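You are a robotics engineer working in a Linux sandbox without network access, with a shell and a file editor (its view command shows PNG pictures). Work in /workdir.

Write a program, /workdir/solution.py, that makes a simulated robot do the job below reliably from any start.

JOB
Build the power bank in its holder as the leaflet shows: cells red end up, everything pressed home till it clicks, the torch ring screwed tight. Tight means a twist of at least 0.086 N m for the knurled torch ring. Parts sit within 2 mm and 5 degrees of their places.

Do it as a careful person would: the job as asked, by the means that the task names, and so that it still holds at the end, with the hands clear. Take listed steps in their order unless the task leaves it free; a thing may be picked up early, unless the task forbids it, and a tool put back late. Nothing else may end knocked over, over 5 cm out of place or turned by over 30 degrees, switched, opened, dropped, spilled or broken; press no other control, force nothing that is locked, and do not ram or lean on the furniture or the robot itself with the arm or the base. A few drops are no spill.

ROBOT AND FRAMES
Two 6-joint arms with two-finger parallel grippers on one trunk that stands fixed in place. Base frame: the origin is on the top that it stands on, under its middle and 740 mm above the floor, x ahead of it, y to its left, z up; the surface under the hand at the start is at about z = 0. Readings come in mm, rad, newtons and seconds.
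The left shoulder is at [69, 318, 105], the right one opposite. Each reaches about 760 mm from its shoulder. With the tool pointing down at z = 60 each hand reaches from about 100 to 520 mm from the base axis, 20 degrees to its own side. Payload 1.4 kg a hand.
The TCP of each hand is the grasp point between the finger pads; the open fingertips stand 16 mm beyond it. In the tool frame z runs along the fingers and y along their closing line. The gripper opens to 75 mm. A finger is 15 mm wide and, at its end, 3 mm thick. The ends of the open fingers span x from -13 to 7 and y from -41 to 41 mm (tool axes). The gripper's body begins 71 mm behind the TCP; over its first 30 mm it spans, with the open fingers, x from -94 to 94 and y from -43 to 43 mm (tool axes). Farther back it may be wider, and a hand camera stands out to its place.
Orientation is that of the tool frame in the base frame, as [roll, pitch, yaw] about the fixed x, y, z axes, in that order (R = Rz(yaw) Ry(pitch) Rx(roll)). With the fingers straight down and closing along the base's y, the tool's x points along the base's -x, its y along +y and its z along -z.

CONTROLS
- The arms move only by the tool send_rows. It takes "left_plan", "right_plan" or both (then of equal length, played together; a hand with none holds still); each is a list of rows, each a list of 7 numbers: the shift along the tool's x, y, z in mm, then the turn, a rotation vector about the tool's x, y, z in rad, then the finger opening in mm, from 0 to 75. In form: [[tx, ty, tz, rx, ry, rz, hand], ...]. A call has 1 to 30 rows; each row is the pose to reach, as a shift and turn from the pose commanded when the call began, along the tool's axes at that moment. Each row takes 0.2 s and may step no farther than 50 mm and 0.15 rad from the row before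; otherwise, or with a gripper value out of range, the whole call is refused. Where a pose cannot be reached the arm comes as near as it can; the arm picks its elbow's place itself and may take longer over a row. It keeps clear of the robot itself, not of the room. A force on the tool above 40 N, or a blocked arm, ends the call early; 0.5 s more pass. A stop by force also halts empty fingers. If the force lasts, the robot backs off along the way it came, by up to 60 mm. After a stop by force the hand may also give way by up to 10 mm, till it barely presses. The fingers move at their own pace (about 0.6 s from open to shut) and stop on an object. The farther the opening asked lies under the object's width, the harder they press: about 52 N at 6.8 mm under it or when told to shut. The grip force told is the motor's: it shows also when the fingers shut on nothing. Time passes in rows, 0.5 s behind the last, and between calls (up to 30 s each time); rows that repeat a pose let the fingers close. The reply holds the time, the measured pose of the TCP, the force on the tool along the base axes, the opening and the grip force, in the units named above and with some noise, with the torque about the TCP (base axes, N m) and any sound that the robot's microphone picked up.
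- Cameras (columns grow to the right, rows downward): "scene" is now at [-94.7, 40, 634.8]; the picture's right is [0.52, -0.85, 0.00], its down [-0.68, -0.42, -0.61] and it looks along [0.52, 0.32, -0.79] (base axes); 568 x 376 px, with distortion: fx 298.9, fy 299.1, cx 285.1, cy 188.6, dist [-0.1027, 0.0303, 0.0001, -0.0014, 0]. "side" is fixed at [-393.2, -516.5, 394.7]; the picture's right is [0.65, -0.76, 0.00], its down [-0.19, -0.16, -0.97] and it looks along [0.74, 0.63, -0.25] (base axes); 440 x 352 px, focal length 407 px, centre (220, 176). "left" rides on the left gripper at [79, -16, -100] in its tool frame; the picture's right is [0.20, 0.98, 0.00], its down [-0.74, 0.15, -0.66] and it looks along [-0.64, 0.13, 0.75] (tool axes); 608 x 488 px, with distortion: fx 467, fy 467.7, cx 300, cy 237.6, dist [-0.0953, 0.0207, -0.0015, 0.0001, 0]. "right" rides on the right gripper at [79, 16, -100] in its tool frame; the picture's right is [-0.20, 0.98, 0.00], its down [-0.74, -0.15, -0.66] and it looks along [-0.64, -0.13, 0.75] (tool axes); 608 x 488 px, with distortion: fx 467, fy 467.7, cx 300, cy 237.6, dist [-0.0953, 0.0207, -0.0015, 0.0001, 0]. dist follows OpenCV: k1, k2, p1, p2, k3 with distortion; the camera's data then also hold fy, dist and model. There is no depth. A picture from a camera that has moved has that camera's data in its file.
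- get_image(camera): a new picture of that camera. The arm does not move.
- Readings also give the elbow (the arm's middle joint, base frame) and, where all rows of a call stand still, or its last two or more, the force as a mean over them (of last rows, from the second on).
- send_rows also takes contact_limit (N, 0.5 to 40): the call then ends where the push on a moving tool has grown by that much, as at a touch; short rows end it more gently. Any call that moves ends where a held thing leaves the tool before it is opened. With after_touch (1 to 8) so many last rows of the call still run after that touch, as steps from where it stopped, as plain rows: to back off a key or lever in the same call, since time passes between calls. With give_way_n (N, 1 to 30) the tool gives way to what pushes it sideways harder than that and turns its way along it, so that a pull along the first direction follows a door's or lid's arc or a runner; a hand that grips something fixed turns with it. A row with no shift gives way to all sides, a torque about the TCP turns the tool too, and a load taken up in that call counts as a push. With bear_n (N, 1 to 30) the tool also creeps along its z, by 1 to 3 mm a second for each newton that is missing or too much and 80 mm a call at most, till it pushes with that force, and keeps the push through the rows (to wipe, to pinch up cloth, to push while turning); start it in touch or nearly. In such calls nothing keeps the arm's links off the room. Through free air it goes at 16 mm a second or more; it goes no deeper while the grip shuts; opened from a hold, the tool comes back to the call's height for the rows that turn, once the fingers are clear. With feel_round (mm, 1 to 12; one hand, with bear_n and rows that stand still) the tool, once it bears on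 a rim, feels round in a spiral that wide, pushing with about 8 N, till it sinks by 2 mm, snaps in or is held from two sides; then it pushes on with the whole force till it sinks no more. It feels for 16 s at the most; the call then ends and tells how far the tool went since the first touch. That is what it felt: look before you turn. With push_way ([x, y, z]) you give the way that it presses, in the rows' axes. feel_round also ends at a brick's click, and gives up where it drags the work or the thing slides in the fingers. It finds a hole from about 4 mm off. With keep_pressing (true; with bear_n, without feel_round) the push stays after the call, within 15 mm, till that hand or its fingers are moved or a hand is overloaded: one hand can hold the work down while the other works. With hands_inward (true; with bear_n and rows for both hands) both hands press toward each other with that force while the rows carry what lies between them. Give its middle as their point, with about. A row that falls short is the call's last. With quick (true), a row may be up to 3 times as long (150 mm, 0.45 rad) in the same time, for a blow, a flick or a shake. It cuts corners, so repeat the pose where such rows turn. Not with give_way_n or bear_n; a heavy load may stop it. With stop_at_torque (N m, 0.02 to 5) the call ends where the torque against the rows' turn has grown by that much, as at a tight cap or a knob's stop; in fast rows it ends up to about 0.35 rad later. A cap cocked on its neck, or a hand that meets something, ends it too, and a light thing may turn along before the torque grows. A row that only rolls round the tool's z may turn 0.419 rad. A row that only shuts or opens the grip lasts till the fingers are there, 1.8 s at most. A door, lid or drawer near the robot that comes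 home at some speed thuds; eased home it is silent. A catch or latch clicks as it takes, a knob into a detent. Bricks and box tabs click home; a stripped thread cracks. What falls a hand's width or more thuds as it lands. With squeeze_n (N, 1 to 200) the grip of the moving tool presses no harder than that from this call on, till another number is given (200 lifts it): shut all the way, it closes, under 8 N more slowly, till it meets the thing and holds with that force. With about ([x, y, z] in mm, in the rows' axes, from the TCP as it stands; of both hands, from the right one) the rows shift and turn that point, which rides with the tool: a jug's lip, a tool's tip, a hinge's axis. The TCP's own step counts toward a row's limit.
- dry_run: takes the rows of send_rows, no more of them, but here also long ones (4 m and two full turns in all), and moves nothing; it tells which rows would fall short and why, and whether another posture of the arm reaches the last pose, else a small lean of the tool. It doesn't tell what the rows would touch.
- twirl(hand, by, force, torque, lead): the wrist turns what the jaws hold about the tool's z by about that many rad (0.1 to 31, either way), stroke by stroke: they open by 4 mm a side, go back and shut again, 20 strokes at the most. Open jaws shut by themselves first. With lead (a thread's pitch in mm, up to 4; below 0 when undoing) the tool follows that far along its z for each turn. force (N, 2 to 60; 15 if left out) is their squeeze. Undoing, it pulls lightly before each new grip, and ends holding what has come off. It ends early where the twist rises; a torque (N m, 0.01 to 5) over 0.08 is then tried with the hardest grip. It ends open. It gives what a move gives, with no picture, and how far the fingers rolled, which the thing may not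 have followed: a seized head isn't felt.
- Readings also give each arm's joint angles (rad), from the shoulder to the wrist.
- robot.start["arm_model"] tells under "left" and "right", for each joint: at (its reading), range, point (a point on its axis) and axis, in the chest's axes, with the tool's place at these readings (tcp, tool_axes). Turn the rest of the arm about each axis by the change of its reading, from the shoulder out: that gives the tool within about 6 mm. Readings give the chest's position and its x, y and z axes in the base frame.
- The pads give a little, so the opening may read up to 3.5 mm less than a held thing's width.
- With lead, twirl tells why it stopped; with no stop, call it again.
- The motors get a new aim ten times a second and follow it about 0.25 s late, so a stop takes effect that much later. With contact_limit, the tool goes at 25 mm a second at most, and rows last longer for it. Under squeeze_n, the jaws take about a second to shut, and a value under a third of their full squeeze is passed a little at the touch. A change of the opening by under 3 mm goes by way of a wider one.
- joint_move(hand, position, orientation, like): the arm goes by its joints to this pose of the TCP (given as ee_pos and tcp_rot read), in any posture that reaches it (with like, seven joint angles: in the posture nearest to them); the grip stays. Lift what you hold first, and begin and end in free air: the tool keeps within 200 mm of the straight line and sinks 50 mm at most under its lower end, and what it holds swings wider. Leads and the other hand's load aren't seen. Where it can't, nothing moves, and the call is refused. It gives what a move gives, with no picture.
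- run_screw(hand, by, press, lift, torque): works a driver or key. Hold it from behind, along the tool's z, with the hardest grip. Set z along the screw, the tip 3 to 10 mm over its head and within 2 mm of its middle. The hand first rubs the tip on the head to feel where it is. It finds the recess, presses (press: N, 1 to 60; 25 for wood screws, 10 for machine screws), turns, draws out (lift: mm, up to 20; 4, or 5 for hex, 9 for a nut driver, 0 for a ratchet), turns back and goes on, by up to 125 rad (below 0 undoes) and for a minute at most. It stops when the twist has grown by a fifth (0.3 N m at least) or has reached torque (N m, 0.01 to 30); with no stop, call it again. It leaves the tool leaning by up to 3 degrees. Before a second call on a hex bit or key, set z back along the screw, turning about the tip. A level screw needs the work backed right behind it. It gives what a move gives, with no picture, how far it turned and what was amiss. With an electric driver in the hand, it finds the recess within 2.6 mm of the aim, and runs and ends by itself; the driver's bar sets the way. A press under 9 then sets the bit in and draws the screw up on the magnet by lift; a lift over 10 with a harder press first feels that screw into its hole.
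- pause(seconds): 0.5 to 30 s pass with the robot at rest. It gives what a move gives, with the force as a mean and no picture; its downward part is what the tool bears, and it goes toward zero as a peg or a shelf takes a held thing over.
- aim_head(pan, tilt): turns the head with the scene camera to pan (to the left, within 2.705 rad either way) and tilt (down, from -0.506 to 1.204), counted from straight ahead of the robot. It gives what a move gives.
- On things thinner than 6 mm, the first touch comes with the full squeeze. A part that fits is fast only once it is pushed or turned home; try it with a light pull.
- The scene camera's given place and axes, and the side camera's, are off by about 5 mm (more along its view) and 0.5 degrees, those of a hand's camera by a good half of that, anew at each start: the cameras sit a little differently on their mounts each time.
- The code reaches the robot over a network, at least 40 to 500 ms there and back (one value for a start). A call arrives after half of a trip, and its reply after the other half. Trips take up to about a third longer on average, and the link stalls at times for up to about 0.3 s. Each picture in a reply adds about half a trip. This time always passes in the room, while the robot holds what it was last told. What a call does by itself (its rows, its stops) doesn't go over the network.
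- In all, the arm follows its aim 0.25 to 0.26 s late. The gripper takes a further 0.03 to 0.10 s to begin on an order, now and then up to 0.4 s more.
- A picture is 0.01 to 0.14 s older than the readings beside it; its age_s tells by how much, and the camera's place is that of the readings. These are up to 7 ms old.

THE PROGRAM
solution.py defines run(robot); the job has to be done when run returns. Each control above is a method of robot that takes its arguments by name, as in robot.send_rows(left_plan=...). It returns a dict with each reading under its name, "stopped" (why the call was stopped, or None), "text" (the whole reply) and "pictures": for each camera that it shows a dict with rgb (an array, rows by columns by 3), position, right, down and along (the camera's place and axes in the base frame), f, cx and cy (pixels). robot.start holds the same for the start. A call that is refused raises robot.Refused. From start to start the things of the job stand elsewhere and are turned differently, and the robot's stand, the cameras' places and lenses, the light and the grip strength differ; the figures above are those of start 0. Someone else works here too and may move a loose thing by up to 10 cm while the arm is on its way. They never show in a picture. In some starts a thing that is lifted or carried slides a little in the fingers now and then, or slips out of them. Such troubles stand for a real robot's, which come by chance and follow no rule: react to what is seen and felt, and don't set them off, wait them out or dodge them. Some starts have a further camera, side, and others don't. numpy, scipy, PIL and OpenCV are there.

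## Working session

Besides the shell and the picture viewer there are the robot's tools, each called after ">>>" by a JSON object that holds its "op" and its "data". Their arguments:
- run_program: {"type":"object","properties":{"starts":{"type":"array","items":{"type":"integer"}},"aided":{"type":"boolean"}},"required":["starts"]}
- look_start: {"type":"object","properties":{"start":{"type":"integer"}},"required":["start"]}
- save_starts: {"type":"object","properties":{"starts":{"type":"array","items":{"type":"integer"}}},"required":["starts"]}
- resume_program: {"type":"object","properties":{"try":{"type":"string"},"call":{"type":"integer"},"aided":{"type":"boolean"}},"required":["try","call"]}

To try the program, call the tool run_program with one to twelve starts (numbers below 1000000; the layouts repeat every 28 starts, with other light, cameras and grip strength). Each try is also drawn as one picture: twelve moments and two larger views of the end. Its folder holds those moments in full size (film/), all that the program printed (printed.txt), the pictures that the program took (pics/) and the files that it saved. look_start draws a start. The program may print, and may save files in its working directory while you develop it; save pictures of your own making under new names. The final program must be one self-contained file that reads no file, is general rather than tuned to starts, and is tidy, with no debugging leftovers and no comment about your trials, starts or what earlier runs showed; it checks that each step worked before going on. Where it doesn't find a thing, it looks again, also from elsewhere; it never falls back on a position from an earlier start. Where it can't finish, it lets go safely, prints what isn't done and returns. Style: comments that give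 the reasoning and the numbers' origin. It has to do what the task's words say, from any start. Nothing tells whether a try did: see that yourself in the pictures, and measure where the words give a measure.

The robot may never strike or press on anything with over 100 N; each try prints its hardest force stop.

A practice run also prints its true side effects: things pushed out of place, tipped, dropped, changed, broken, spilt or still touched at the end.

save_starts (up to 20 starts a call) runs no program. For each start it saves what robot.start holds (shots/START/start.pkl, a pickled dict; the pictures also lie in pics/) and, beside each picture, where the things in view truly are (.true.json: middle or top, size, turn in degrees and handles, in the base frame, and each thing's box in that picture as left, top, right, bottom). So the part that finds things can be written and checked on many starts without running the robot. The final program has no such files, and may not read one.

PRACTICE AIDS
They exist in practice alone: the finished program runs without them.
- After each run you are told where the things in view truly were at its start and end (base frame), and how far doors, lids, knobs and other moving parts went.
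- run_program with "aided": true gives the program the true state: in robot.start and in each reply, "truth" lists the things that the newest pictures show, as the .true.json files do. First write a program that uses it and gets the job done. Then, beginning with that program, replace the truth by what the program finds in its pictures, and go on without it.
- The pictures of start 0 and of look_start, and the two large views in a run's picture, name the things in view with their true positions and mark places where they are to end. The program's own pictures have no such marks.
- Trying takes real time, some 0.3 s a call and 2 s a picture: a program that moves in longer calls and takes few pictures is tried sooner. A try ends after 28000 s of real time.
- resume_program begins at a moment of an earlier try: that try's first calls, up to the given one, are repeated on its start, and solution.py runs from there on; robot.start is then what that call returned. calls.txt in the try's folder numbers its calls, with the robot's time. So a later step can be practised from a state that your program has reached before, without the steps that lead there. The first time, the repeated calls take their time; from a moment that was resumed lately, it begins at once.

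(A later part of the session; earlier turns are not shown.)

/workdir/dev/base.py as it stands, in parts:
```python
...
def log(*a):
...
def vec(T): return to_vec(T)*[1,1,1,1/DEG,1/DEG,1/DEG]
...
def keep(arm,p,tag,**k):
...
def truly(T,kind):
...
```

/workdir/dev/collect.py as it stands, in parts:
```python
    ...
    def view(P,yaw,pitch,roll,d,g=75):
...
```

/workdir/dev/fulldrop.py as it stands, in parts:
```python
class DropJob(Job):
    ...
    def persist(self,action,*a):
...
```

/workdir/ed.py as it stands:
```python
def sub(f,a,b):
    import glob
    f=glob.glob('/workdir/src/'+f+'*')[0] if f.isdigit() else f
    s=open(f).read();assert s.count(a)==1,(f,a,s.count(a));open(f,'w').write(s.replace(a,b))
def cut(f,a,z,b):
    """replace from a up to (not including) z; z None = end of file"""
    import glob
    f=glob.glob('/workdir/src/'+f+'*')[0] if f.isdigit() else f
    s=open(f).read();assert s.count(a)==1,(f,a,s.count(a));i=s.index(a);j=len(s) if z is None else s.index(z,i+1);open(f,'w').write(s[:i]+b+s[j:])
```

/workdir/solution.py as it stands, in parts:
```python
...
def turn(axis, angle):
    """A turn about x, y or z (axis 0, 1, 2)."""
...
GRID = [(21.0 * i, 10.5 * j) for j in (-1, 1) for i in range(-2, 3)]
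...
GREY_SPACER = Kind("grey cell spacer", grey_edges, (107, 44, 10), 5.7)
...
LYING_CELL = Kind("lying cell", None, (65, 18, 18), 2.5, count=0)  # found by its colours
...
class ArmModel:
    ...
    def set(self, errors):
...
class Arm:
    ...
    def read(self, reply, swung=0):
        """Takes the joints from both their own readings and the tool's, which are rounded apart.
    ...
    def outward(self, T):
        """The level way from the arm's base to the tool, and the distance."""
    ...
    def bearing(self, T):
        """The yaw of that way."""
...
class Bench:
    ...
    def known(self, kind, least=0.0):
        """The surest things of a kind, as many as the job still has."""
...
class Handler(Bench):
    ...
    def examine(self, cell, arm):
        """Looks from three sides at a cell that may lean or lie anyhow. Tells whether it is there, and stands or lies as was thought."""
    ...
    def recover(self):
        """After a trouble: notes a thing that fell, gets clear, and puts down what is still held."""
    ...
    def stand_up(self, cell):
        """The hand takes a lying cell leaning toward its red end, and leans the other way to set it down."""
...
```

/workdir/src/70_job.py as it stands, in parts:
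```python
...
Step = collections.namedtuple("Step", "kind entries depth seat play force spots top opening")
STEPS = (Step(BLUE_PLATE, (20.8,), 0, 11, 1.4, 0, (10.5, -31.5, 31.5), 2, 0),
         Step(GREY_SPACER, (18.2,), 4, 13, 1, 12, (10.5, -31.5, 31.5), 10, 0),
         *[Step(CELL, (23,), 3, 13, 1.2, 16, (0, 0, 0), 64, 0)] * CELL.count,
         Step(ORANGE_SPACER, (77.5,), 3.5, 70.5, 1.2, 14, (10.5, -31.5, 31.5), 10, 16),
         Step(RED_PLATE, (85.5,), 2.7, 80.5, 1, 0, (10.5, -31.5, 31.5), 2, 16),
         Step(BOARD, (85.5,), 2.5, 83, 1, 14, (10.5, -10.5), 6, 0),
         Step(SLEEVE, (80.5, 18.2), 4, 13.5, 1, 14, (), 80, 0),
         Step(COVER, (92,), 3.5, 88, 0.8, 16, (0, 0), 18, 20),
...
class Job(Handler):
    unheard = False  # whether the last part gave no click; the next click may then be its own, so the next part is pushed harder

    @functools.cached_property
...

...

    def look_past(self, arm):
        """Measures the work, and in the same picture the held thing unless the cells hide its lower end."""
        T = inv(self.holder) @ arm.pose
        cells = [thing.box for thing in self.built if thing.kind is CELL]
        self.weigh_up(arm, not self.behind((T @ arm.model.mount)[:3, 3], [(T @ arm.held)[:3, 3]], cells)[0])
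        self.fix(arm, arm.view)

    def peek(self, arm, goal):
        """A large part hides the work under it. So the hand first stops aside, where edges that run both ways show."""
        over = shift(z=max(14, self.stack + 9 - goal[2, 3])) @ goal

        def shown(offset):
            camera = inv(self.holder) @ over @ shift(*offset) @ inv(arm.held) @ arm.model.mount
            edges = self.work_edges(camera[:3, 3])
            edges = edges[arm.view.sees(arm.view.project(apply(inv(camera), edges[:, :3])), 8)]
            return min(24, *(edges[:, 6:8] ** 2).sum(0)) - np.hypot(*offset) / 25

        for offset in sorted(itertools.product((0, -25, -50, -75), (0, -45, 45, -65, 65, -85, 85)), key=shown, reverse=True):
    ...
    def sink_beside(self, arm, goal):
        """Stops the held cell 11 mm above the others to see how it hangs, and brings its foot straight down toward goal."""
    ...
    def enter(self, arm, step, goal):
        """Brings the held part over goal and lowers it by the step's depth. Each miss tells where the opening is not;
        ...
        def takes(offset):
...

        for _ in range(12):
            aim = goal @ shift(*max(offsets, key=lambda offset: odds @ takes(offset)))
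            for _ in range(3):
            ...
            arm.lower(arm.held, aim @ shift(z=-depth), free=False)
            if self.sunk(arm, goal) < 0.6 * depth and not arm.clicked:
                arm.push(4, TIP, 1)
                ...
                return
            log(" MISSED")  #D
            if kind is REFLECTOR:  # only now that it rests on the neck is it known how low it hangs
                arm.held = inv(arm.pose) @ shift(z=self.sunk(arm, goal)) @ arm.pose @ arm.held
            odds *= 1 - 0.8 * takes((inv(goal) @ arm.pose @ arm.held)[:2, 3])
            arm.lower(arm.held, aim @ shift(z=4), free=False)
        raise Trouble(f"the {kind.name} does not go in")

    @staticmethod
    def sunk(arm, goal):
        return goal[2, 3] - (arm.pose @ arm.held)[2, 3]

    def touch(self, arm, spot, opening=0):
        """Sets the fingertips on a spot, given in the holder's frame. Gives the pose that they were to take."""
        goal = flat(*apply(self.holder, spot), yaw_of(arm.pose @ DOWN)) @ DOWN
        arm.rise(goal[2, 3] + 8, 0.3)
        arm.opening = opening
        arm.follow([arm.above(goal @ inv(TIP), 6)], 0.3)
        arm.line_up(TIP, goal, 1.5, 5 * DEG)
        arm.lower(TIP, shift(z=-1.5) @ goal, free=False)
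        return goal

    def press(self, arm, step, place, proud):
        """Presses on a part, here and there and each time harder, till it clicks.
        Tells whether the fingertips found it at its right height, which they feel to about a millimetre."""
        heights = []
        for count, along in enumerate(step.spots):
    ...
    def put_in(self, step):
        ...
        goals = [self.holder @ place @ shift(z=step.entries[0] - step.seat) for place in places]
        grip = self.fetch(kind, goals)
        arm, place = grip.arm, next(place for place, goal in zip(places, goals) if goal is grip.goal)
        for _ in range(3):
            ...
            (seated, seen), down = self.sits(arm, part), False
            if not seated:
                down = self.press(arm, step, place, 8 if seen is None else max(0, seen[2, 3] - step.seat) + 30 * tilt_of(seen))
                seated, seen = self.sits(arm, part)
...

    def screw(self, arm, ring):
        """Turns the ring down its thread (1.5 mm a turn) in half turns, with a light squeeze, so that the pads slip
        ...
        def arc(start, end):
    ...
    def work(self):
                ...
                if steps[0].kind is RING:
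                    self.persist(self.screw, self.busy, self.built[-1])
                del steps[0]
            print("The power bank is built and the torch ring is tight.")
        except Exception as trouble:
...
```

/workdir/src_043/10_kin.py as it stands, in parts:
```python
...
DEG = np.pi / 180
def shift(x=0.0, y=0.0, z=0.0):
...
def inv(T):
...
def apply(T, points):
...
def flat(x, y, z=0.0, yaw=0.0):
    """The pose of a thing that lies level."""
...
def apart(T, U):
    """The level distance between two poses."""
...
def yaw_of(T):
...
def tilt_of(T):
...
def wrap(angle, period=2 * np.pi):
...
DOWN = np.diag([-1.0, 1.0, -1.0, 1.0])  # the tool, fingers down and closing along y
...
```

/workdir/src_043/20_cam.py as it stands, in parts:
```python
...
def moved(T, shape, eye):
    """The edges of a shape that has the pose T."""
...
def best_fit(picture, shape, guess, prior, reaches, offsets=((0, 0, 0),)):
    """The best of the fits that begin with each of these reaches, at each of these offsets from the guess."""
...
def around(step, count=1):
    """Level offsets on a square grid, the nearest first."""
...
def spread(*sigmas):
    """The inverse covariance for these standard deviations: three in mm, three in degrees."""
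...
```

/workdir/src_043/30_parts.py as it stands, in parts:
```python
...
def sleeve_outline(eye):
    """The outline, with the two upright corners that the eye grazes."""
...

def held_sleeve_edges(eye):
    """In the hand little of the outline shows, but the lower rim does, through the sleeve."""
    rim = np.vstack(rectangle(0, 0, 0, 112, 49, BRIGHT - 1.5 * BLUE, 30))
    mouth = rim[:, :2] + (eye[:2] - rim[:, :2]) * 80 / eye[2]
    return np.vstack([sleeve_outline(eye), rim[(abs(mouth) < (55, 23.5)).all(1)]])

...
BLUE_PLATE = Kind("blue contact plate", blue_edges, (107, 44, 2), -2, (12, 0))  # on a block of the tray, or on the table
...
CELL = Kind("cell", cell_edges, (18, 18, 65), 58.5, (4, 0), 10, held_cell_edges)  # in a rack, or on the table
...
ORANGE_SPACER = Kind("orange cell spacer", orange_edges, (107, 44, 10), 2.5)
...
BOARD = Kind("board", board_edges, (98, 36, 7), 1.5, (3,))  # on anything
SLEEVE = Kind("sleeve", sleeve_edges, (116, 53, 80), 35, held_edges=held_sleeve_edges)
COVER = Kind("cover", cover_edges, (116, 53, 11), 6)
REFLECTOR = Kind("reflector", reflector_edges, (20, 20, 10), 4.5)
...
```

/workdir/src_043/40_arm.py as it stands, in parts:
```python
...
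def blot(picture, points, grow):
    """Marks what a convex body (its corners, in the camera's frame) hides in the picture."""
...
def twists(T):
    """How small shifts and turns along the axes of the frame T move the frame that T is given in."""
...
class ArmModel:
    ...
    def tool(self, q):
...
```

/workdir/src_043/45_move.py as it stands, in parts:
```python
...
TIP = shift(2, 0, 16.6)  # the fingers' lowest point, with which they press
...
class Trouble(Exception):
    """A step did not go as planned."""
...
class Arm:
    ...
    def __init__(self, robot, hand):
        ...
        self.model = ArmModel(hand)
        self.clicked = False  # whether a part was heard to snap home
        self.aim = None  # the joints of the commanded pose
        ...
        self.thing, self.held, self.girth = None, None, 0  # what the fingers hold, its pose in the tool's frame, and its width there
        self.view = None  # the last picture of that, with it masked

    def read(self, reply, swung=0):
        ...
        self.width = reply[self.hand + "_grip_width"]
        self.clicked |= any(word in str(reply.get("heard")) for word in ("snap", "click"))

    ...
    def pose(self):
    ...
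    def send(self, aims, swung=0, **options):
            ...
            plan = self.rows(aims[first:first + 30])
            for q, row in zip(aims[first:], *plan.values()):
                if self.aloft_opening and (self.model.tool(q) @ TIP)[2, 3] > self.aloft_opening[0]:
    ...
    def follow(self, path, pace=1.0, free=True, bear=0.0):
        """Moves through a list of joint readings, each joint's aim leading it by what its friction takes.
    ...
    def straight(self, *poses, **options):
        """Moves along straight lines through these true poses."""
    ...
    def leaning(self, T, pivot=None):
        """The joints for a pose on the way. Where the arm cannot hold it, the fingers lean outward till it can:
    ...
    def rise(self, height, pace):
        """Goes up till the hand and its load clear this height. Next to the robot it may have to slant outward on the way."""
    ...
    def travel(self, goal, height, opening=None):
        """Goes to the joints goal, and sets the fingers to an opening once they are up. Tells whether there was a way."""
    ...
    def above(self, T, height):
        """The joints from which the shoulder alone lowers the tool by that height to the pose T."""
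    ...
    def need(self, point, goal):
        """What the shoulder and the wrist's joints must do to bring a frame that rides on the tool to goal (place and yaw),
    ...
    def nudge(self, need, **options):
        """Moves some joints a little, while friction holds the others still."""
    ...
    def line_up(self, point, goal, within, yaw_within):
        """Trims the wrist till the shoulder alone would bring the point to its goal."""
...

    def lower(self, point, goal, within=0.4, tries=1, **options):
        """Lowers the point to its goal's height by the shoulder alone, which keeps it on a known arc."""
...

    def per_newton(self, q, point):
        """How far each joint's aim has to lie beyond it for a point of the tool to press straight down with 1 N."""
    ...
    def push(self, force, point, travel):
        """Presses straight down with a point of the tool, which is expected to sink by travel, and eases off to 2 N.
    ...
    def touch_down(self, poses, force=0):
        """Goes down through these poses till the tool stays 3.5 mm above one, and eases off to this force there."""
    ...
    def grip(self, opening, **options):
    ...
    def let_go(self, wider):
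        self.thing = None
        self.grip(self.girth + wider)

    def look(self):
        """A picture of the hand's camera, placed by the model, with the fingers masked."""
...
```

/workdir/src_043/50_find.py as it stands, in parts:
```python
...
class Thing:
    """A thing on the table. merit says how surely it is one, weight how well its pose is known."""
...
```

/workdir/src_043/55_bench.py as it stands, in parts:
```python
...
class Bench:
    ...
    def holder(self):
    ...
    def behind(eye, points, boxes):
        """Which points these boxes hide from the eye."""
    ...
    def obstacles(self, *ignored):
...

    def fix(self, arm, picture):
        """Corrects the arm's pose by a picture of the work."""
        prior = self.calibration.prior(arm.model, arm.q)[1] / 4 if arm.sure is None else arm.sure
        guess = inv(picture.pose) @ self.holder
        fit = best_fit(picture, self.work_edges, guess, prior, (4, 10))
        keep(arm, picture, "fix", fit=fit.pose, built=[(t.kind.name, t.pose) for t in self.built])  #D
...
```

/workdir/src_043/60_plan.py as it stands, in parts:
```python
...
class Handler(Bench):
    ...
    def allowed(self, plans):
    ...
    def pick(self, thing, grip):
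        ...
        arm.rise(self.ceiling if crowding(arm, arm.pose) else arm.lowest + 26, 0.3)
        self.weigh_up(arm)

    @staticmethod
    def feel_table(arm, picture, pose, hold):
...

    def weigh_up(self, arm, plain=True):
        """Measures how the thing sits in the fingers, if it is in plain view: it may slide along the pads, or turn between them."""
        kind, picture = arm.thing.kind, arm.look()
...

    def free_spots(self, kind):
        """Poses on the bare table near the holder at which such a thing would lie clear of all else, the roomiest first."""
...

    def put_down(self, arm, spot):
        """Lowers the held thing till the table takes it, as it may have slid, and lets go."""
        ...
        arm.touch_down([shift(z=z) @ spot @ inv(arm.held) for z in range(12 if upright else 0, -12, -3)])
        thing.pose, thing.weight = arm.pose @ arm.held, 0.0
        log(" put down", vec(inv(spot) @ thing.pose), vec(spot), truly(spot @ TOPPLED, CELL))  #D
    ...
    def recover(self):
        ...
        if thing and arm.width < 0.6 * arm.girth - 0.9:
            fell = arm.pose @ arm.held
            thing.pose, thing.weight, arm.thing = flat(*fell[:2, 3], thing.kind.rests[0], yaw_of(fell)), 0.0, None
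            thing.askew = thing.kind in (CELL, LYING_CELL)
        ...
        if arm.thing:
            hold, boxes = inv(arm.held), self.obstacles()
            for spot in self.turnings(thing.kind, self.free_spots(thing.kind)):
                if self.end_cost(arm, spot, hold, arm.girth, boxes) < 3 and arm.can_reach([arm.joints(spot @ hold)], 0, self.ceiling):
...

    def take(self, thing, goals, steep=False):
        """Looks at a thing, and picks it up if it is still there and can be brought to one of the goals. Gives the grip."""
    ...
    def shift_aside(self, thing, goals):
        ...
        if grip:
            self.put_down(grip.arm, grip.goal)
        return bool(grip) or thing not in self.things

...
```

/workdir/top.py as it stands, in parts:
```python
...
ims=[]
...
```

```bash
cd /workdir && cp -r src src_044 && cat > e50.py <<'E'
from ed import *
# --- catches
sub('45','self.clicked = False  # whether a part was heard to snap home','self.catches = 0  # how many were heard to snap in, less those heard to pop out again')
sub('45','''        self.clicked |= any(word in str(reply.get("heard")) for word in ("snap", "click"))''','''        self.catches += str(reply.get("heard")).count("snap") - str(reply.get("heard")).count("pop")''')
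sub('45','''            for q, row in zip(aims[first:], *plan.values()):''','''            for q, row in zip([self.q] * 2 + aims[first:], *plan.values()):  # the arm trails its aim by nearly two rows''')
sub('45','''        self.view = None  # the last picture of that, with it masked
''','''        self.left = None  # the pose at which the last thing left the fingers
''')
sub('45','''        self.thing = None
        self.grip(self.girth + wider)''','''        self.thing, self.left = None, self.pose @ self.held
        self.grip(self.girth + wider)''')
cut('45','    def lower(self','    def per_newton','''    def lower(self, point, goal, **options):
        """Lowers the point to its goal's height by the shoulder alone, which keeps it on a known arc."""
        self.nudge(self.need(point, goal)[0] * np.eye(6)[1], **options)

''')
# --- bench
sub('55','''    def fix(self, arm, picture):
        """Corrects the arm's pose by a picture of the work."""''','''    def fix(self, arm, picture, edges=None):
        """Corrects the arm's pose by a picture of the work, or of just these edges of it."""''')
sub('55','best_fit(picture, self.work_edges, guess, prior, (4, 10))','best_fit(picture, edges or self.work_edges, guess, prior, (4, 10))')
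# --- plan
cut('60','    def weigh_up(self','    def free_spots','''    @staticmethod
    def weigh_up(arm, edges):
        """Measures by these edges, if any, how the thing sits in the fingers: it may slide along the pads, or turn between them.
        Gives the picture."""
        kind, picture = arm.thing.kind, arm.look()
        if edges:
            J = twists(shift(z=-12) @ arm.held)
            prior = spread(3, 0.2, 0.03, 0.1, 0.1, 0.1) if kind is REFLECTOR else J.T @ spread(3, 0.3, 2, 1.5, 2, 0.5) @ J
            guess, slid = inv(arm.model.mount) @ arm.held, [(0, 0, -z) for z in np.arange(10, kind.size[2] - kind.tip, 10)]
            fit = best_fit(picture, edges, guess, prior, (4, 14, 30), kind.offsets + slid)
            keep(arm, picture, kind.name, fit=fit.pose)  #D
            log(" held", round(fit.share, 2), fit.count, vec(inv(guess) @ fit.pose), arm.width)  #D
            slight = np.linalg.norm((fit.pose - guess)[:3, 3]) < 2.5
            if fit.share > (0.5 if kind is REFLECTOR or kind is SLEEVE and slight else 0.7):  # these two mirror the room
                arm.held = arm.model.mount @ fit.pose
        return picture

''')
sub('60','''0.3)
        self.weigh_up(arm)
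''','''0.3)
        self.weigh_up(arm, kind.held_edges)
''')
cut('60','    def put_down(self','        thing.pose, thing.weight = arm.pose @ arm.held','''    def put_down(self, arm, spots):
        """Takes the held thing to the best of these spots that the robot allows, lowers it till the table takes it,
        as it may have slid, and lets go."""
        thing, hold, boxes = arm.thing, inv(arm.held), self.obstacles()
        upright = any(tilt_of(spot) > 1 for spot in spots)  # a lying cell that is stood up
        over = shift(z=22 if upright else 12)
        costs = [self.end_cost(arm, spot, hold, arm.girth, boxes) + rank / 200 for rank, spot in enumerate(spots)]
        spots = [spots[rank] for rank in np.argsort(costs) if costs[rank] < np.inf]
        spot = self.allowed((spot, arm, self.elbow_room(arm, spot @ hold), 0) for spot in spots)
        if spot is None:
            raise Trouble(f"there is no room to put the {thing.kind.name} down")
        self.travel(arm, arm.leaning(over @ spot @ hold))
        self.weigh_up(arm, thing.kind.held_edges)
        arm.touch_down([shift(z=z) @ spot @ inv(arm.held) for z in range(12 if upright else 0, -12, -3)])
''')
sub('60','''            fell = arm.pose @ arm.held
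            thing.pose, thing.weight, arm.thing = flat(*fell[:2, 3], thing.kind.rests[0], yaw_of(fell)), 0.0, None''','''            arm.thing, arm.left = None, arm.pose @ arm.held
            thing.pose, thing.weight = flat(*arm.left[:2, 3], thing.kind.rests[0], yaw_of(arm.left)), 0.0''')
cut('60','            hold, boxes = inv(arm.held), self.obstacles()\n            for spot in self.turnings','    def take(self','''            self.put_down(arm, self.turnings(thing.kind, self.free_spots(thing.kind)[:100]))

''')
sub('60','''            self.put_down(grip.arm, grip.goal)
        return bool(grip)''','''            self.put_down(grip.arm, spots)
        return bool(grip)''')
sub('60','''            self.put_down(grip.arm, grip.goal)
        elif''','''            self.put_down(grip.arm, goals)
        elif''')
# --- job
sub('70','Step(SLEEVE, (80.5, 18.2), 4, 13.5, 1, 14, (), 80, 0)','Step(SLEEVE, (78.5, 18.2), 4, 13.5, 1, 14, (0, 0), 80, 48)')
sub('70','''    unheard = False  # whether the last part gave no click; the next click may then be its own, so the next part is pushed harder
''','''    begun = None  # the grip and the place of the part that is on its way in

    def fast(self, more=0):
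        """Whether the catches of all parts built in so far, and of so many more, were heard to take and still hold."""
        return sum(arm.catches for arm in self.arms) >= sum(step.force > 0 for step in STEPS[:len(self.built)]) + more
''')
cut('70','    def look_past(self','    def peek(self','''    def look_past(self, arm):
        """Measures the work, and in the same picture the held thing unless the cells hide its lower end.
        Once the sleeve is round them, it hides all of the work but the board, which shows in its mouth."""
        def in_mouth(eye):
            edges = moved(self.built[-1].pose, board_edges, eye)
            return edges[through_mouth(eye, edges, (T @ arm.held)[2, 3] + SLEEVE.size[2])]

        T, kind = inv(self.holder) @ arm.pose, arm.thing.kind
        cells = [thing.box for thing in self.built if thing.kind is CELL]
        if kind is SLEEVE and (T @ arm.held)[2, 3] < 50:
            return self.fix(arm, self.weigh_up(arm, sleeve_outline), in_mouth)
        plain = not self.behind((T @ arm.model.mount)[:3, 3], [(T @ arm.held)[:3, 3]], cells)[0]
        picture = self.weigh_up(arm, kind.held_edges if plain else None)
        blot(picture, apply(inv(arm.model.mount) @ arm.held, kind.corners), 4)
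        self.fix(arm, picture)

''')
sub('30','''def held_sleeve_edges(eye):''','''def through_mouth(eye, edges, height):
    """Which of these edges show through the sleeve's mouth, if that is at this height."""
    mouth = edges[:, :2] + (eye[:2] - edges[:, :2]) * (height - edges[:, 2:3]) / (eye[2] - edges[:, 2:3])
    return (abs(mouth) < (55, 23.5)).all(1)


def held_sleeve_edges(eye):''')
sub('30','''    mouth = rim[:, :2] + (eye[:2] - rim[:, :2]) * 80 / eye[2]
    return np.vstack([sleeve_outline(eye), rim[(abs(mouth) < (55, 23.5)).all(1)]])''','''    return np.vstack([sleeve_outline(eye), rim[through_mouth(eye, rim, 80)]])''')
sub('70','        for _ in range(12):\n            aim =','        for count in range(12):\n            aim =')
cut('70','            if self.sunk(arm, goal) < 0.6 * depth','            log(" MISSED")','''            if not depth:  # it is dropped in, so it has to hang right over the opening
                log(" entered", vec(inv(goal) @ arm.pose @ arm.held))  #D
                if apart(arm.pose @ arm.held, goal) < 0.7 + 0.1 * count:
                    return
                continue
            if self.sunk(arm, goal) < 0.6 * depth and not self.fast(1):
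                arm.push(4, TIP, 1)
            log(" entered", vec(inv(goal) @ arm.pose @ arm.held), self.fast(1))  #D
            if self.sunk(arm, goal) > 0.45 * depth or self.fast(1):
                return
''')
sub('70','''            odds *= 1 - 0.8 * takes((inv(goal) @ arm.pose @ arm.held)[:2, 3])
''','''            odds *= (1 - 0.75 * takes((inv(goal) @ arm.pose @ arm.held)[:2, 3])) * (1 - 0.25 * takes((inv(goal) @ aim)[:2, 3]))
''')
sub('70','''        goal = flat(*apply(self.holder, spot), yaw_of(arm.pose @ DOWN)) @ DOWN
''','''        upright = flat(*apply(self.holder, spot), yaw_of(self.holder) + np.arccos(self.facing(arm))) @ DOWN
        goal = arm.local @ arm.model.tool(arm.leaning(inv(arm.local) @ upright @ inv(TIP), TIP)) @ TIP
''')
E
python e50.py; grep -n "facings\|arm.view\|\.view\b" src/*.py dev/*.py; cat dev/full.py dev/top.py
```

```text
src/70_job.py:33:    def facings(self):
src/70_job.py:42:            return [flat(*min(free, key=lambda at: (at[1], -way * at[0])), step.seat, np.arccos(way)) for way in self.facings]
src/70_job.py:72:            edges = edges[arm.view.sees(arm.view.project(apply(inv(camera), edges[:, :3])), 8)]
def main(robot):
    Job(robot).work()
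def main(robot):
    global STEPS
    STEPS=STEPS[-4:];Job(robot).work()
```

```bash
cd /workdir && cat > e51.py <<'E'
from ed import *
sub('45','''        self.left = None''','''        self.view = None  # the last picture of that, with it masked
        self.left = None''')
sub('60','''or turn between them.
        Gives the picture."""''','''or turn between them."""''')
sub('60','''                arm.held = arm.model.mount @ fit.pose
        return picture
''','''                arm.held = arm.model.mount @ fit.pose
        blot(picture, apply(inv(arm.model.mount) @ arm.held, kind.corners), 4)
        arm.view = picture
''')
cut('70','            return self.fix(arm, self.weigh_up(arm, sleeve_outline)','    def peek(self','''            self.weigh_up(arm, sleeve_outline)
            arm.view.clear[:] = True
            return self.fix(arm, arm.view, in_mouth)
        plain = not self.behind((T @ arm.model.mount)[:3, 3], [(T @ arm.held)[:3, 3]], cells)[0]
        self.weigh_up(arm, kind.held_edges if plain else None)
        self.fix(arm, arm.view)

''')
cut('70','    def touch(self','    def screw(self','''    def lengthwise(self, arm):
        """The yaw along the holder that is nearest to the hand's."""
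        yaw = yaw_of(arm.pose @ DOWN)
        return yaw + wrap(yaw_of(self.holder) - yaw, np.pi)

    def touch(self, arm, spot, opening=0):
        """Sets the fingertips on a spot, given in the holder's frame. Far from the arm's base they have to lean."""
        upright = flat(*apply(self.holder, spot), self.lengthwise(arm)) @ DOWN @ inv(TIP)
        goal = arm.local @ arm.model.tool(arm.leaning(inv(arm.local) @ upright, TIP)) @ TIP
        arm.rise(goal[2, 3] + 8, 0.3)
        arm.opening = opening
        arm.follow([arm.above(goal @ inv(TIP), 6)], 0.3)
        arm.line_up(TIP, goal, 1.5, 5 * DEG)
        arm.lower(TIP, shift(z=-1.5) @ goal, free=False)

    def press(self, arm, step, place, proud):
        """Presses on a part, here and there and each time harder, till it clicks.
        Tells whether the fingertips found it at its right height, which they feel to about a millimetre."""
        heights = []
        for count, along in enumerate(step.spots):
            self.touch(arm, apply(place, (along, 0, step.top + proud)), step.opening)
            before = arm.pose @ TIP  #D
            arm.push(max(step.force, 4) * (1 + 0.3 * count), TIP, (arm.pose @ TIP)[2, 3] - step.seat - step.top)
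            heights.append((arm.pose @ TIP)[2, 3] - step.seat - step.top)
            log(" pressed", (inv(self.holder) @ before)[:3, 3], "to", (inv(self.holder) @ arm.pose @ TIP)[:3, 3], self.fast())  #D
            if step.force and self.fast():
                break
        return max(np.abs(heights), default=np.inf) < 1.2

    def press_again(self, *kinds):
        """If a catch has come undone, presses on the parts of these kinds in turn till it takes again."""
        for step, part in zip(STEPS, self.built):
            if part.kind in kinds and not self.fast():
                self.press(self.busy, step, part.pose, 1)

    def draw(self, arm, spot, way, most):
        """Draws what lies at a spot by way (both in the holder's frame) with the fingertips on it.
        The soft wrist gives way by 6 mm for each newton of friction, so they aim beyond, by up to most."""
        self.touch(arm, spot)
        start, way = arm.pose @ TIP, self.holder[:3, :3] @ way * (1, 1, 0)
        for beyond in np.arange(1.5, most + 1, 2):
            short = way - (arm.pose @ TIP - start)[:3, 3] * (1, 1, 0)
            log("  drag", way, short)  #D
            if short @ way < np.linalg.norm(way):
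                break
            arm.straight(shift(*short * (1 + beyond / np.linalg.norm(short))) @ arm.pose, pace=0.1, free=False, bear=5)
        arm.push(1, TIP, 0)

    def view_work(self, arm, place, size):
        """A picture of a box in the work, with the hand empty."""
        picture = self.look_over(arm, (self.holder @ place, size), self.lengthwise(arm))
        self.fix(arm, picture)
        return picture

    def locate(self, picture, part, level=False):
        """A part's pose in the holder's frame as the picture shows it, or None if it is not there.
        level takes its height and tilt as known, as they must be where only one small circle shows."""
        kind, guess = part.kind, inv(picture.pose) @ self.holder @ part.pose
        edges = {CELL: cell_top_edges, REFLECTOR: seated_reflector_edges}.get(kind, kind.edges)
        prior = spread(4, 4, 0.1, 0.1, 0.1, 1) if level or edges is not kind.edges else spread(2, 2, 3, 3, 3, 2)
        fit = best_fit(picture, edges, guess, prior, (5, 14), around(4, 2 * (kind is CELL)) + [(0, 0, 5)])
        keep(self.busy, picture, kind.name, fit=fit.pose)  #D
        log(" measure", kind.name, round(fit.share, 2), vec(inv(guess) @ fit.pose), truly(self.holder @ part.pose, kind) if kind is not CELL else "")  #D
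        return part.pose @ inv(guess) @ fit.pose if fit.share > 0.5 else None

    def sits(self, arm, part):
        """Looks at a part in the work. Tells whether it sits in its place, and gives its pose."""
        picture = self.view_work(arm, *part.box)
        seen = self.locate(picture, part)
        seated = seen is not None and np.linalg.norm((seen - part.pose)[:3, 3]) < 1.8 and tilt_of(seen) < 3 * DEG
        if seated and part.kind in (ORANGE_SPACER, BOARD):  # they sway with the cells, and the next parts are guided by them
            level = self.locate(picture, part, True)
            part.pose = seen if level is None else level
        return seated, seen

    def set_in(self, arm, step, place):
        """Brings the held part into its place, pushes it home if the fingers have room, and lets go."""
        kind = step.kind
        goals = [self.holder @ place @ shift(z=entry - step.seat) for entry in step.entries]
        neighbours = [(place - thing.pose)[:2, 3] for thing in self.built if kind is thing.kind and apart(place, thing.pose) < 25]
        if step.entries[0] > 60:
            self.peek(arm, goals[0])
        elif neighbours:  # a cell comes down 4 mm farther from its neighbours, as the gap between them is only 3 mm
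            self.sink_beside(arm, self.holder @ shift(*sum(neighbours) / 5) @ inv(self.holder) @ goals[0])
        else:
            self.travel(arm, arm.leaning(shift(z=14) @ goals[0] @ inv(arm.held)))
        for goal in goals:
            if self.sunk(arm, goal) < -20:
                arm.straight(shift(z=9) @ goal @ inv(arm.held), pace=0.3, free=False)
            self.enter(arm, step, goal)
        if step.force and not any(abs(way[1]) > 10 for way in neighbours):
            for force in (step.force, 1.5 * step.force):
                if not self.fast(1):
                    arm.push(force, arm.held @ shift(z=kind.tip), -self.sunk(arm, self.holder @ place))
                    log(" pushed", force, vec(inv(self.holder @ place) @ arm.pose @ arm.held), self.fast(1))  #D
        arm.let_go(2.5 if kind is CELL else 12)

    def settle(self, arm, step, part):
        """Looks at a part that was let go, and helps it home if need be. Tells whether it is home, and gives its pose."""
        seated, seen = self.sits(arm, part)
        if part.kind is BLUE_PLATE:  # caught on the foot's rim, it is drawn downhill: a grip on it there would lift the foot
            for along in (0, -31.5, 31.5) * 2:
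                if seen is not None and (tilt_of(seen) > 2 * DEG or seen[2, 3] > step.seat + 4):
                    spot = apply(seen, (along, 0, step.top))
                    self.draw(arm, spot, apply(part.pose, (along, 0, 0)) - spot + np.clip(30 * seen[:3, 2], -2, 2), 20)
                    seated, seen = self.sits(arm, part)
        if seen is not None and not seated:
            down = self.press(arm, step, part.pose, max(0, seen[2, 3] - step.seat) + 30 * tilt_of(seen))
            seated, seen = self.sits(arm, part)
            seated |= down
        return seated or step.force > 0 and self.fast(), seen

    def put_in(self, step):
        """Fetches a step's part and builds it in. If a trouble has left it at its place, it goes on from there."""
        kind, places = step.kind, self.places(step)
        if not self.begun or self.busy.left is None or apart(self.busy.left, self.holder @ self.begun[1]) > 10:
            goals = [self.holder @ place @ shift(z=step.entries[0] - step.seat) for place in places]
            self.begun, grip = None, self.fetch(kind, goals)
            self.begun = grip, next(place for place, goal in zip(places, goals) if goal is grip.goal)
        (grip, place), arm = self.begun, self.busy
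        for _ in range(3):
            part = Thing(kind, place, merit=0)
            if arm.thing:
                self.set_in(arm, step, place)
            elif self.sits(arm, part)[1] is None:
                break
            self.seen = [thing for thing in self.seen if thing.kind is not kind or apart(thing.pose, arm.left) > 12]
            self.built.append(part)
            if step.force and not self.fast():
                self.press(arm, step, place, min(arm.left[2, 3], step.entries[-1]) - step.seat)
            # Cells that have clicked are looked at when all are in.
            home, seen = (True, place) if kind is CELL and self.fast() else self.settle(arm, step, part)
            if home:
                part.merit, self.begun = 1, None
                return
            self.built.remove(part)
            if seen is None:
                break
            self.seen.append(Thing(kind, self.holder @ seen))
            self.pick(self.seen[-1], grip._replace(yaw=0))
        self.begun = None
        self.lost.add(kind)
        raise Trouble(f"the {kind.name} does not sit in its place")

    def right_cells(self):
        """A cell's top has a millimetre of play, but one that was brushed may lean farther, and the spacer takes only 1.5 mm.
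        The fingertips draw it back."""
        arm, cells = self.busy, [thing for thing in self.built if thing.kind is CELL]
        for _ in range(5):
            picture = self.view_work(arm, np.eye(4), (102, 39, 77))
            tops = [(cell.pose, self.locate(picture, cell)) for cell in cells]
            leaning = [(place, seen) for place, seen in tops if seen is not None and apart(place, seen) > 1.6]
            for place, seen in sorted(leaning, key=lambda pair: -apart(*pair)):
                self.draw(arm, seen[:3, 3] + (0, 0, 64), (place - seen)[:3, 3], 3)
            if not leaning:
                break

''')
E
python e51.py; sed -n '/^def wrap/,/^$/p' src/*.py; grep -h "measure" runs/044*/log.txt runs/038*/log.txt runs/041*/log.txt | grep -v "measure cell" | awk '{for(i=1;i<=NF;i++) if($i ~ /^[01]\.[0-9]+$/){k=$2; s[k]=s[k]" "$i; break}} END{for(k in s) print k, s[k]}' | cut -c1-420
```

```text
def wrap(angle, period=2 * np.pi):
    return (angle + period / 2) % period - period / 2

orange  1.0 0.99 1.0 1.0 1.0 1.0 1.0 1.0 1.0 1.0 1.0 0.99 1.0 0.99
reflector  1.0 1.0 1.0 1.0 1.0 1.0 1.0 1.0 1.0 1.0
board  0.89 0.9 0.89 0.86 0.88 0.9 0.86 0.89 0.89 0.86 0.88 0.87
red  1.0 0.93 0.99 0.99 1.0 1.0 0.97 0.97 0.97 0.99 0.99 0.99 0.98 0.96
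grey  0.99 0.87 0.99 0.99 0.97 0.98 0.99 0.98 0.97 0.98 0.99 0.98 0.99 1.0 0.99 0.97 0.99
torch  0.93 0.89 0.92 0.92 0.93 0.86 0.88 0.92 0.89 0.9 0.86 0.88 0.9 0.88 0.89 0.88 0.9 0.86 0.9 0.85 0.85 0.88 0.88 0.9 0.9 0.9 0.88 0.92 0.88 0.82 0.81 0.83 0.81 0.82 0.89 0.85 0.9 0.92 0.88 0.89 0.86 0.89 0.89 0.89 0.89 0.93 0.89 0.85 0.92 0.92 0.93 0.9 0.92 0.88 0.92 0.86 0.88 0.85 0.85 0.89 0.88 0.89 0.9 0.93 0.86 0.89 0.93 0.89 0.9 0.94 0.93 0.9 0.88 0.83 0.88 0.86 0.89 0.89 0.86 0.88 0.85 0.92 0.9 0.89 0.92 0
cover  0.92 0.95 0.88 0.83 0.92 0.9 0.89 0.89 0.84 0.93 0.89 0.86
sleeve  0.79 0.76 0.74 0.74 0.76 0.72 0.83 0.85 0.76 0.76 0.86 0.83 0.83 0.75 0.76 0.85 0.81
blue  0.93 0.95 0.94 0.82 0.9 0.89 0.93 0.91 0.82 0.93 0.94 0.93 0.84 0.86 0.93 0.89 0.81 0.92 0.92 0.93 0.94
```

```bash
cd /workdir && cat > e52.py <<'E'
from ed import *
sub('70','''        if seen is not None and not seated:
            down = self.press(arm, step, part.pose, max(0, seen[2, 3] - step.seat) + 30 * tilt_of(seen))''','''        if not seated:
            down = self.press(arm, step, part.pose, 8 if seen is None else max(0, seen[2, 3] - step.seat) + 30 * tilt_of(seen))''')
cut('70','    def press_again(self','    def draw(self','''    def press_again(self, kind):
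        """If a catch has come undone, presses on the parts of this kind in turn till it takes again."""
        for step, part in zip(STEPS, self.built):
            if part.kind is kind and not self.fast():
                self.view_work(self.arms[0], *part.box)
                self.press(self.arms[0], step, part.pose, 1)

''')
sub('70','''        if not self.begun or self.busy.left is None or apart(self.busy.left, self.holder @ self.begun[1]) > 10:
''','''        if not self.begun or apart(self.busy.left, self.holder @ self.begun[1]) > 10:
            if kind is ORANGE_SPACER:  # the last chance to get at the cells
                self.right_cells()
                self.press_again(CELL)
            elif kind is COVER:  # and at the board
                self.press_again(BOARD)
''')
sub('70','''            self.begun, grip = None, self.fetch(kind, goals)
''','''            grip = self.fetch(kind, goals)
''')
sub('70','''        if not self.begun or apart(self.busy.left, self.holder @ self.begun[1]) > 10:
''','''        if self.begun and apart(self.busy.left, self.holder @ self.begun[1]) > 10:
            self.begun = None
        if not self.begun:
''')
sub('70','arm, cells = self.busy, [thing for thing in self.built if thing.kind is CELL]','arm, cells = self.arms[0], [thing for thing in self.built if thing.kind is CELL]')
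sub('70','''                    self.persist(self.screw, self.busy, self.built[-1])
''','''                    self.persist(self.screw, self.arms[0], self.built[-1])
                    self.persist(self.press_again, COVER)
''')
sub('70','''            print("The power bank is built and the torch ring is tight.")''','''            print("The power bank is built and the torch ring is tight." + " But a catch was not heard to take." * (not self.fast()))''')
E
python e52.py; cat dev/drop.py dev/fulldrop.py; grep -n "clicked\|unheard\|put_down(" src/*.py dev/*.py; cat mk.sh
```

```text
class DropJob(Job):
    def cycle(self,goals,off):
        for _ in range(6):
            ask=[t for t in self.known(CELL) if t.askew]
            if ask and ask[0].weight==0 and not hasattr(ask[0],'ex'):
                ask[0].ex=1;self.examine(ask[0],self.busy)
            if not self.known(LYING_CELL): break
            self.stand_up(self.known(LYING_CELL)[0])
        grip=self.fetch(CELL,goals);arm=grip.arm
        arm.follow([arm.leaning(shift(*off)@arm.pose)],0.3)
        log('DROP',off,vec(arm.pose@arm.held))
        arm.grip(30);arm.follow([arm.leaning(shift(z=15)@arm.pose)],0.5);arm.grip(0);self.recover()
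def main(robot):
    j=DropJob(robot);j.find_holder();j.take_stock();pickle.dump((j.holder, [(t.kind.name, t.pose) for t in j.things]), open('things.pkl', 'wb'))
    j.built=[Thing(BLUE_PLATE,shift(z=11),0),Thing(GREY_SPACER,shift(z=13),0)];step=STEPS[2]
    goals=[j.holder@p@shift(z=10) for p in j.places(step)]
    rng=np.random.default_rng(int(j.holder[1,3]))
    for r,z in ((2.5,0),(5,0),(7,10),(3,0),(0,0)):
        a=rng.uniform(0,6.28);log('=== cycle t',j.busy.reply['clock'],'call',robot.n)
        if j.busy.reply['clock']>620: break
        j.persist(j.cycle,goals,(r*np.cos(a),r*np.sin(a),z))
    j.withdraw()
class DropJob(Job):
    dropped=set();cycle_only=False
    def fetch(self,kind,goals):
        grip=super().fetch(kind,goals);arm=grip.arm
        if kind not in self.dropped and kind is not CELL:
            self.dropped.add(kind);log('DROP',vec(arm.pose@arm.held)[:3])
            arm.grip(arm.girth+6);arm.rise(max(arm.lowest+8,kind.size[2]+15),0.5);arm.grip(0);raise Trouble('dropped')
        return grip
    def put_in(self,step):
        if not self.cycle_only: return super().put_in(step)
        if step.kind is not CELL:
            self.fetch(step.kind,[self.holder@p for p in self.turnings(step.kind,[shift(z=step.entries[0])])]);self.recover()
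    def persist(self,action,*a):
        try: super().persist(action,*a)
        except (Trouble,self.robot.Refused):
            if action!=self.put_in: raise
            log('TROUBLE: GAVE UP');self.cycle_only=True;self.screw=lambda *a:0;self.withdraw()
def main(robot):
    DropJob(robot).work()
src/60_plan.py:303:    def put_down(self, arm, spots):
src/60_plan.py:335:            self.put_down(arm, self.turnings(thing.kind, self.free_spots(thing.kind)[:100]))
src/60_plan.py:359:            self.put_down(grip.arm, spots)
src/60_plan.py:421:            self.put_down(grip.arm, goals)
src/70_job.py:268:            # Cells that have clicked are looked at when all are in.
#!/bin/bash
cat src/*.py dev/base.py "$@" > solution.py
```

```bash
cd /workdir && cat > dev/short.py <<'E'
class ShortJob(Job):
    done=set()
    def once(self,k):
        if k in self.done: return False
        self.done.add(k);return True
    def places(self,step):
        if step.kind is not CELL: return super().places(step)
        free=[at for at in GRID if abs(at[0])>40 and all(apart(shift(*at),t.pose)>9 for t in self.built if t.kind is CELL)]
        return [flat(*min(free,key=lambda at:(at[1],-way*at[0])),step.seat,np.arccos(way)) for way in self.facings]
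    def set_in(self,arm,step,place):
        rng=np.random.default_rng(int(arm.reply['clock']*10))
        if step.kind is BLUE_PLATE and self.once('blue'):
            off=[(0,2.2,0),(2.5,0,0),(-2,-2,0),(0,0.5,2.5)][rng.integers(4)];log('DROP blue',off);place=place@flat(off[0],off[1],0,off[2]*DEG)
        super().set_in(arm,step,place)
        if step.kind in(GREY_SPACER,COVER) and self.once(step.kind): raise Trouble('made up')
        if step.kind is CELL and len(self.built)==4 and self.once('c'): raise Trouble('made up')
        if step.kind is SLEEVE and self.once('pop'): arm.catches-=1;self.fake=arm
    def press_again(self,kind):
        if kind is COVER and self.once('pop2'): self.arms[0].catches-=1
        super().press_again(kind)
        if kind is BOARD and self.once('unpop'): self.fake.catches+=1
    def lay(self):
        if self.once('lay'):
            goals=[self.holder@p@shift(z=10) for p in super().places(STEPS[2])]
            arm=self.fetch(CELL,goals).arm
            spot=[s for s in self.free_spots(CELL) if 200<arm.outward(s)[1]<380][0]
            self.travel(arm,arm.leaning(flat(*spot[:2,3],12,arm.bearing(spot))@turn(1,-0.45)@inv(arm.held)))
            log('DROP cell',vec(arm.pose@arm.held))
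            arm.grip(30);arm.rise(100,0.5);arm.grip(0);self.recover()
            self.examine(self.seen[-1],arm)
        for _ in range(4):
            if self.known(LYING_CELL): self.stand_up(self.known(LYING_CELL)[0])
    def put_in(self,step):
        if step.kind is ORANGE_SPACER and abs(self.holder[1,3]-330)<20: self.lay()
        super().put_in(step)
def main(robot):
    global STEPS
    STEPS=STEPS[:6]+STEPS[12:];ShortJob(robot).work()
E
./mk.sh dev/short.py; python -c "
import ast,builtins
s=open('solution.py').read();t=ast.parse(s);compile(s,'s','exec')
d=set(dir(builtins))
for n in ast.walk(t):
    if isinstance(n,ast.Name) and isinstance(n.ctx,ast.Store): d.add(n.id)
    if isinstance(n,(ast.FunctionDef,ast.ClassDef)): d.add(n.name)
    if isinstance(n,ast.arg): d.add(n.arg)
    if isinstance(n,ast.alias): d.add((n.asname or n.name).split('.')[0])
    if isinstance(n,ast.ExceptHandler): d.add(n.name)
print({n.id for n in ast.walk(t) if isinstance(n,ast.Name)}-d)"
```

```text
set()
```

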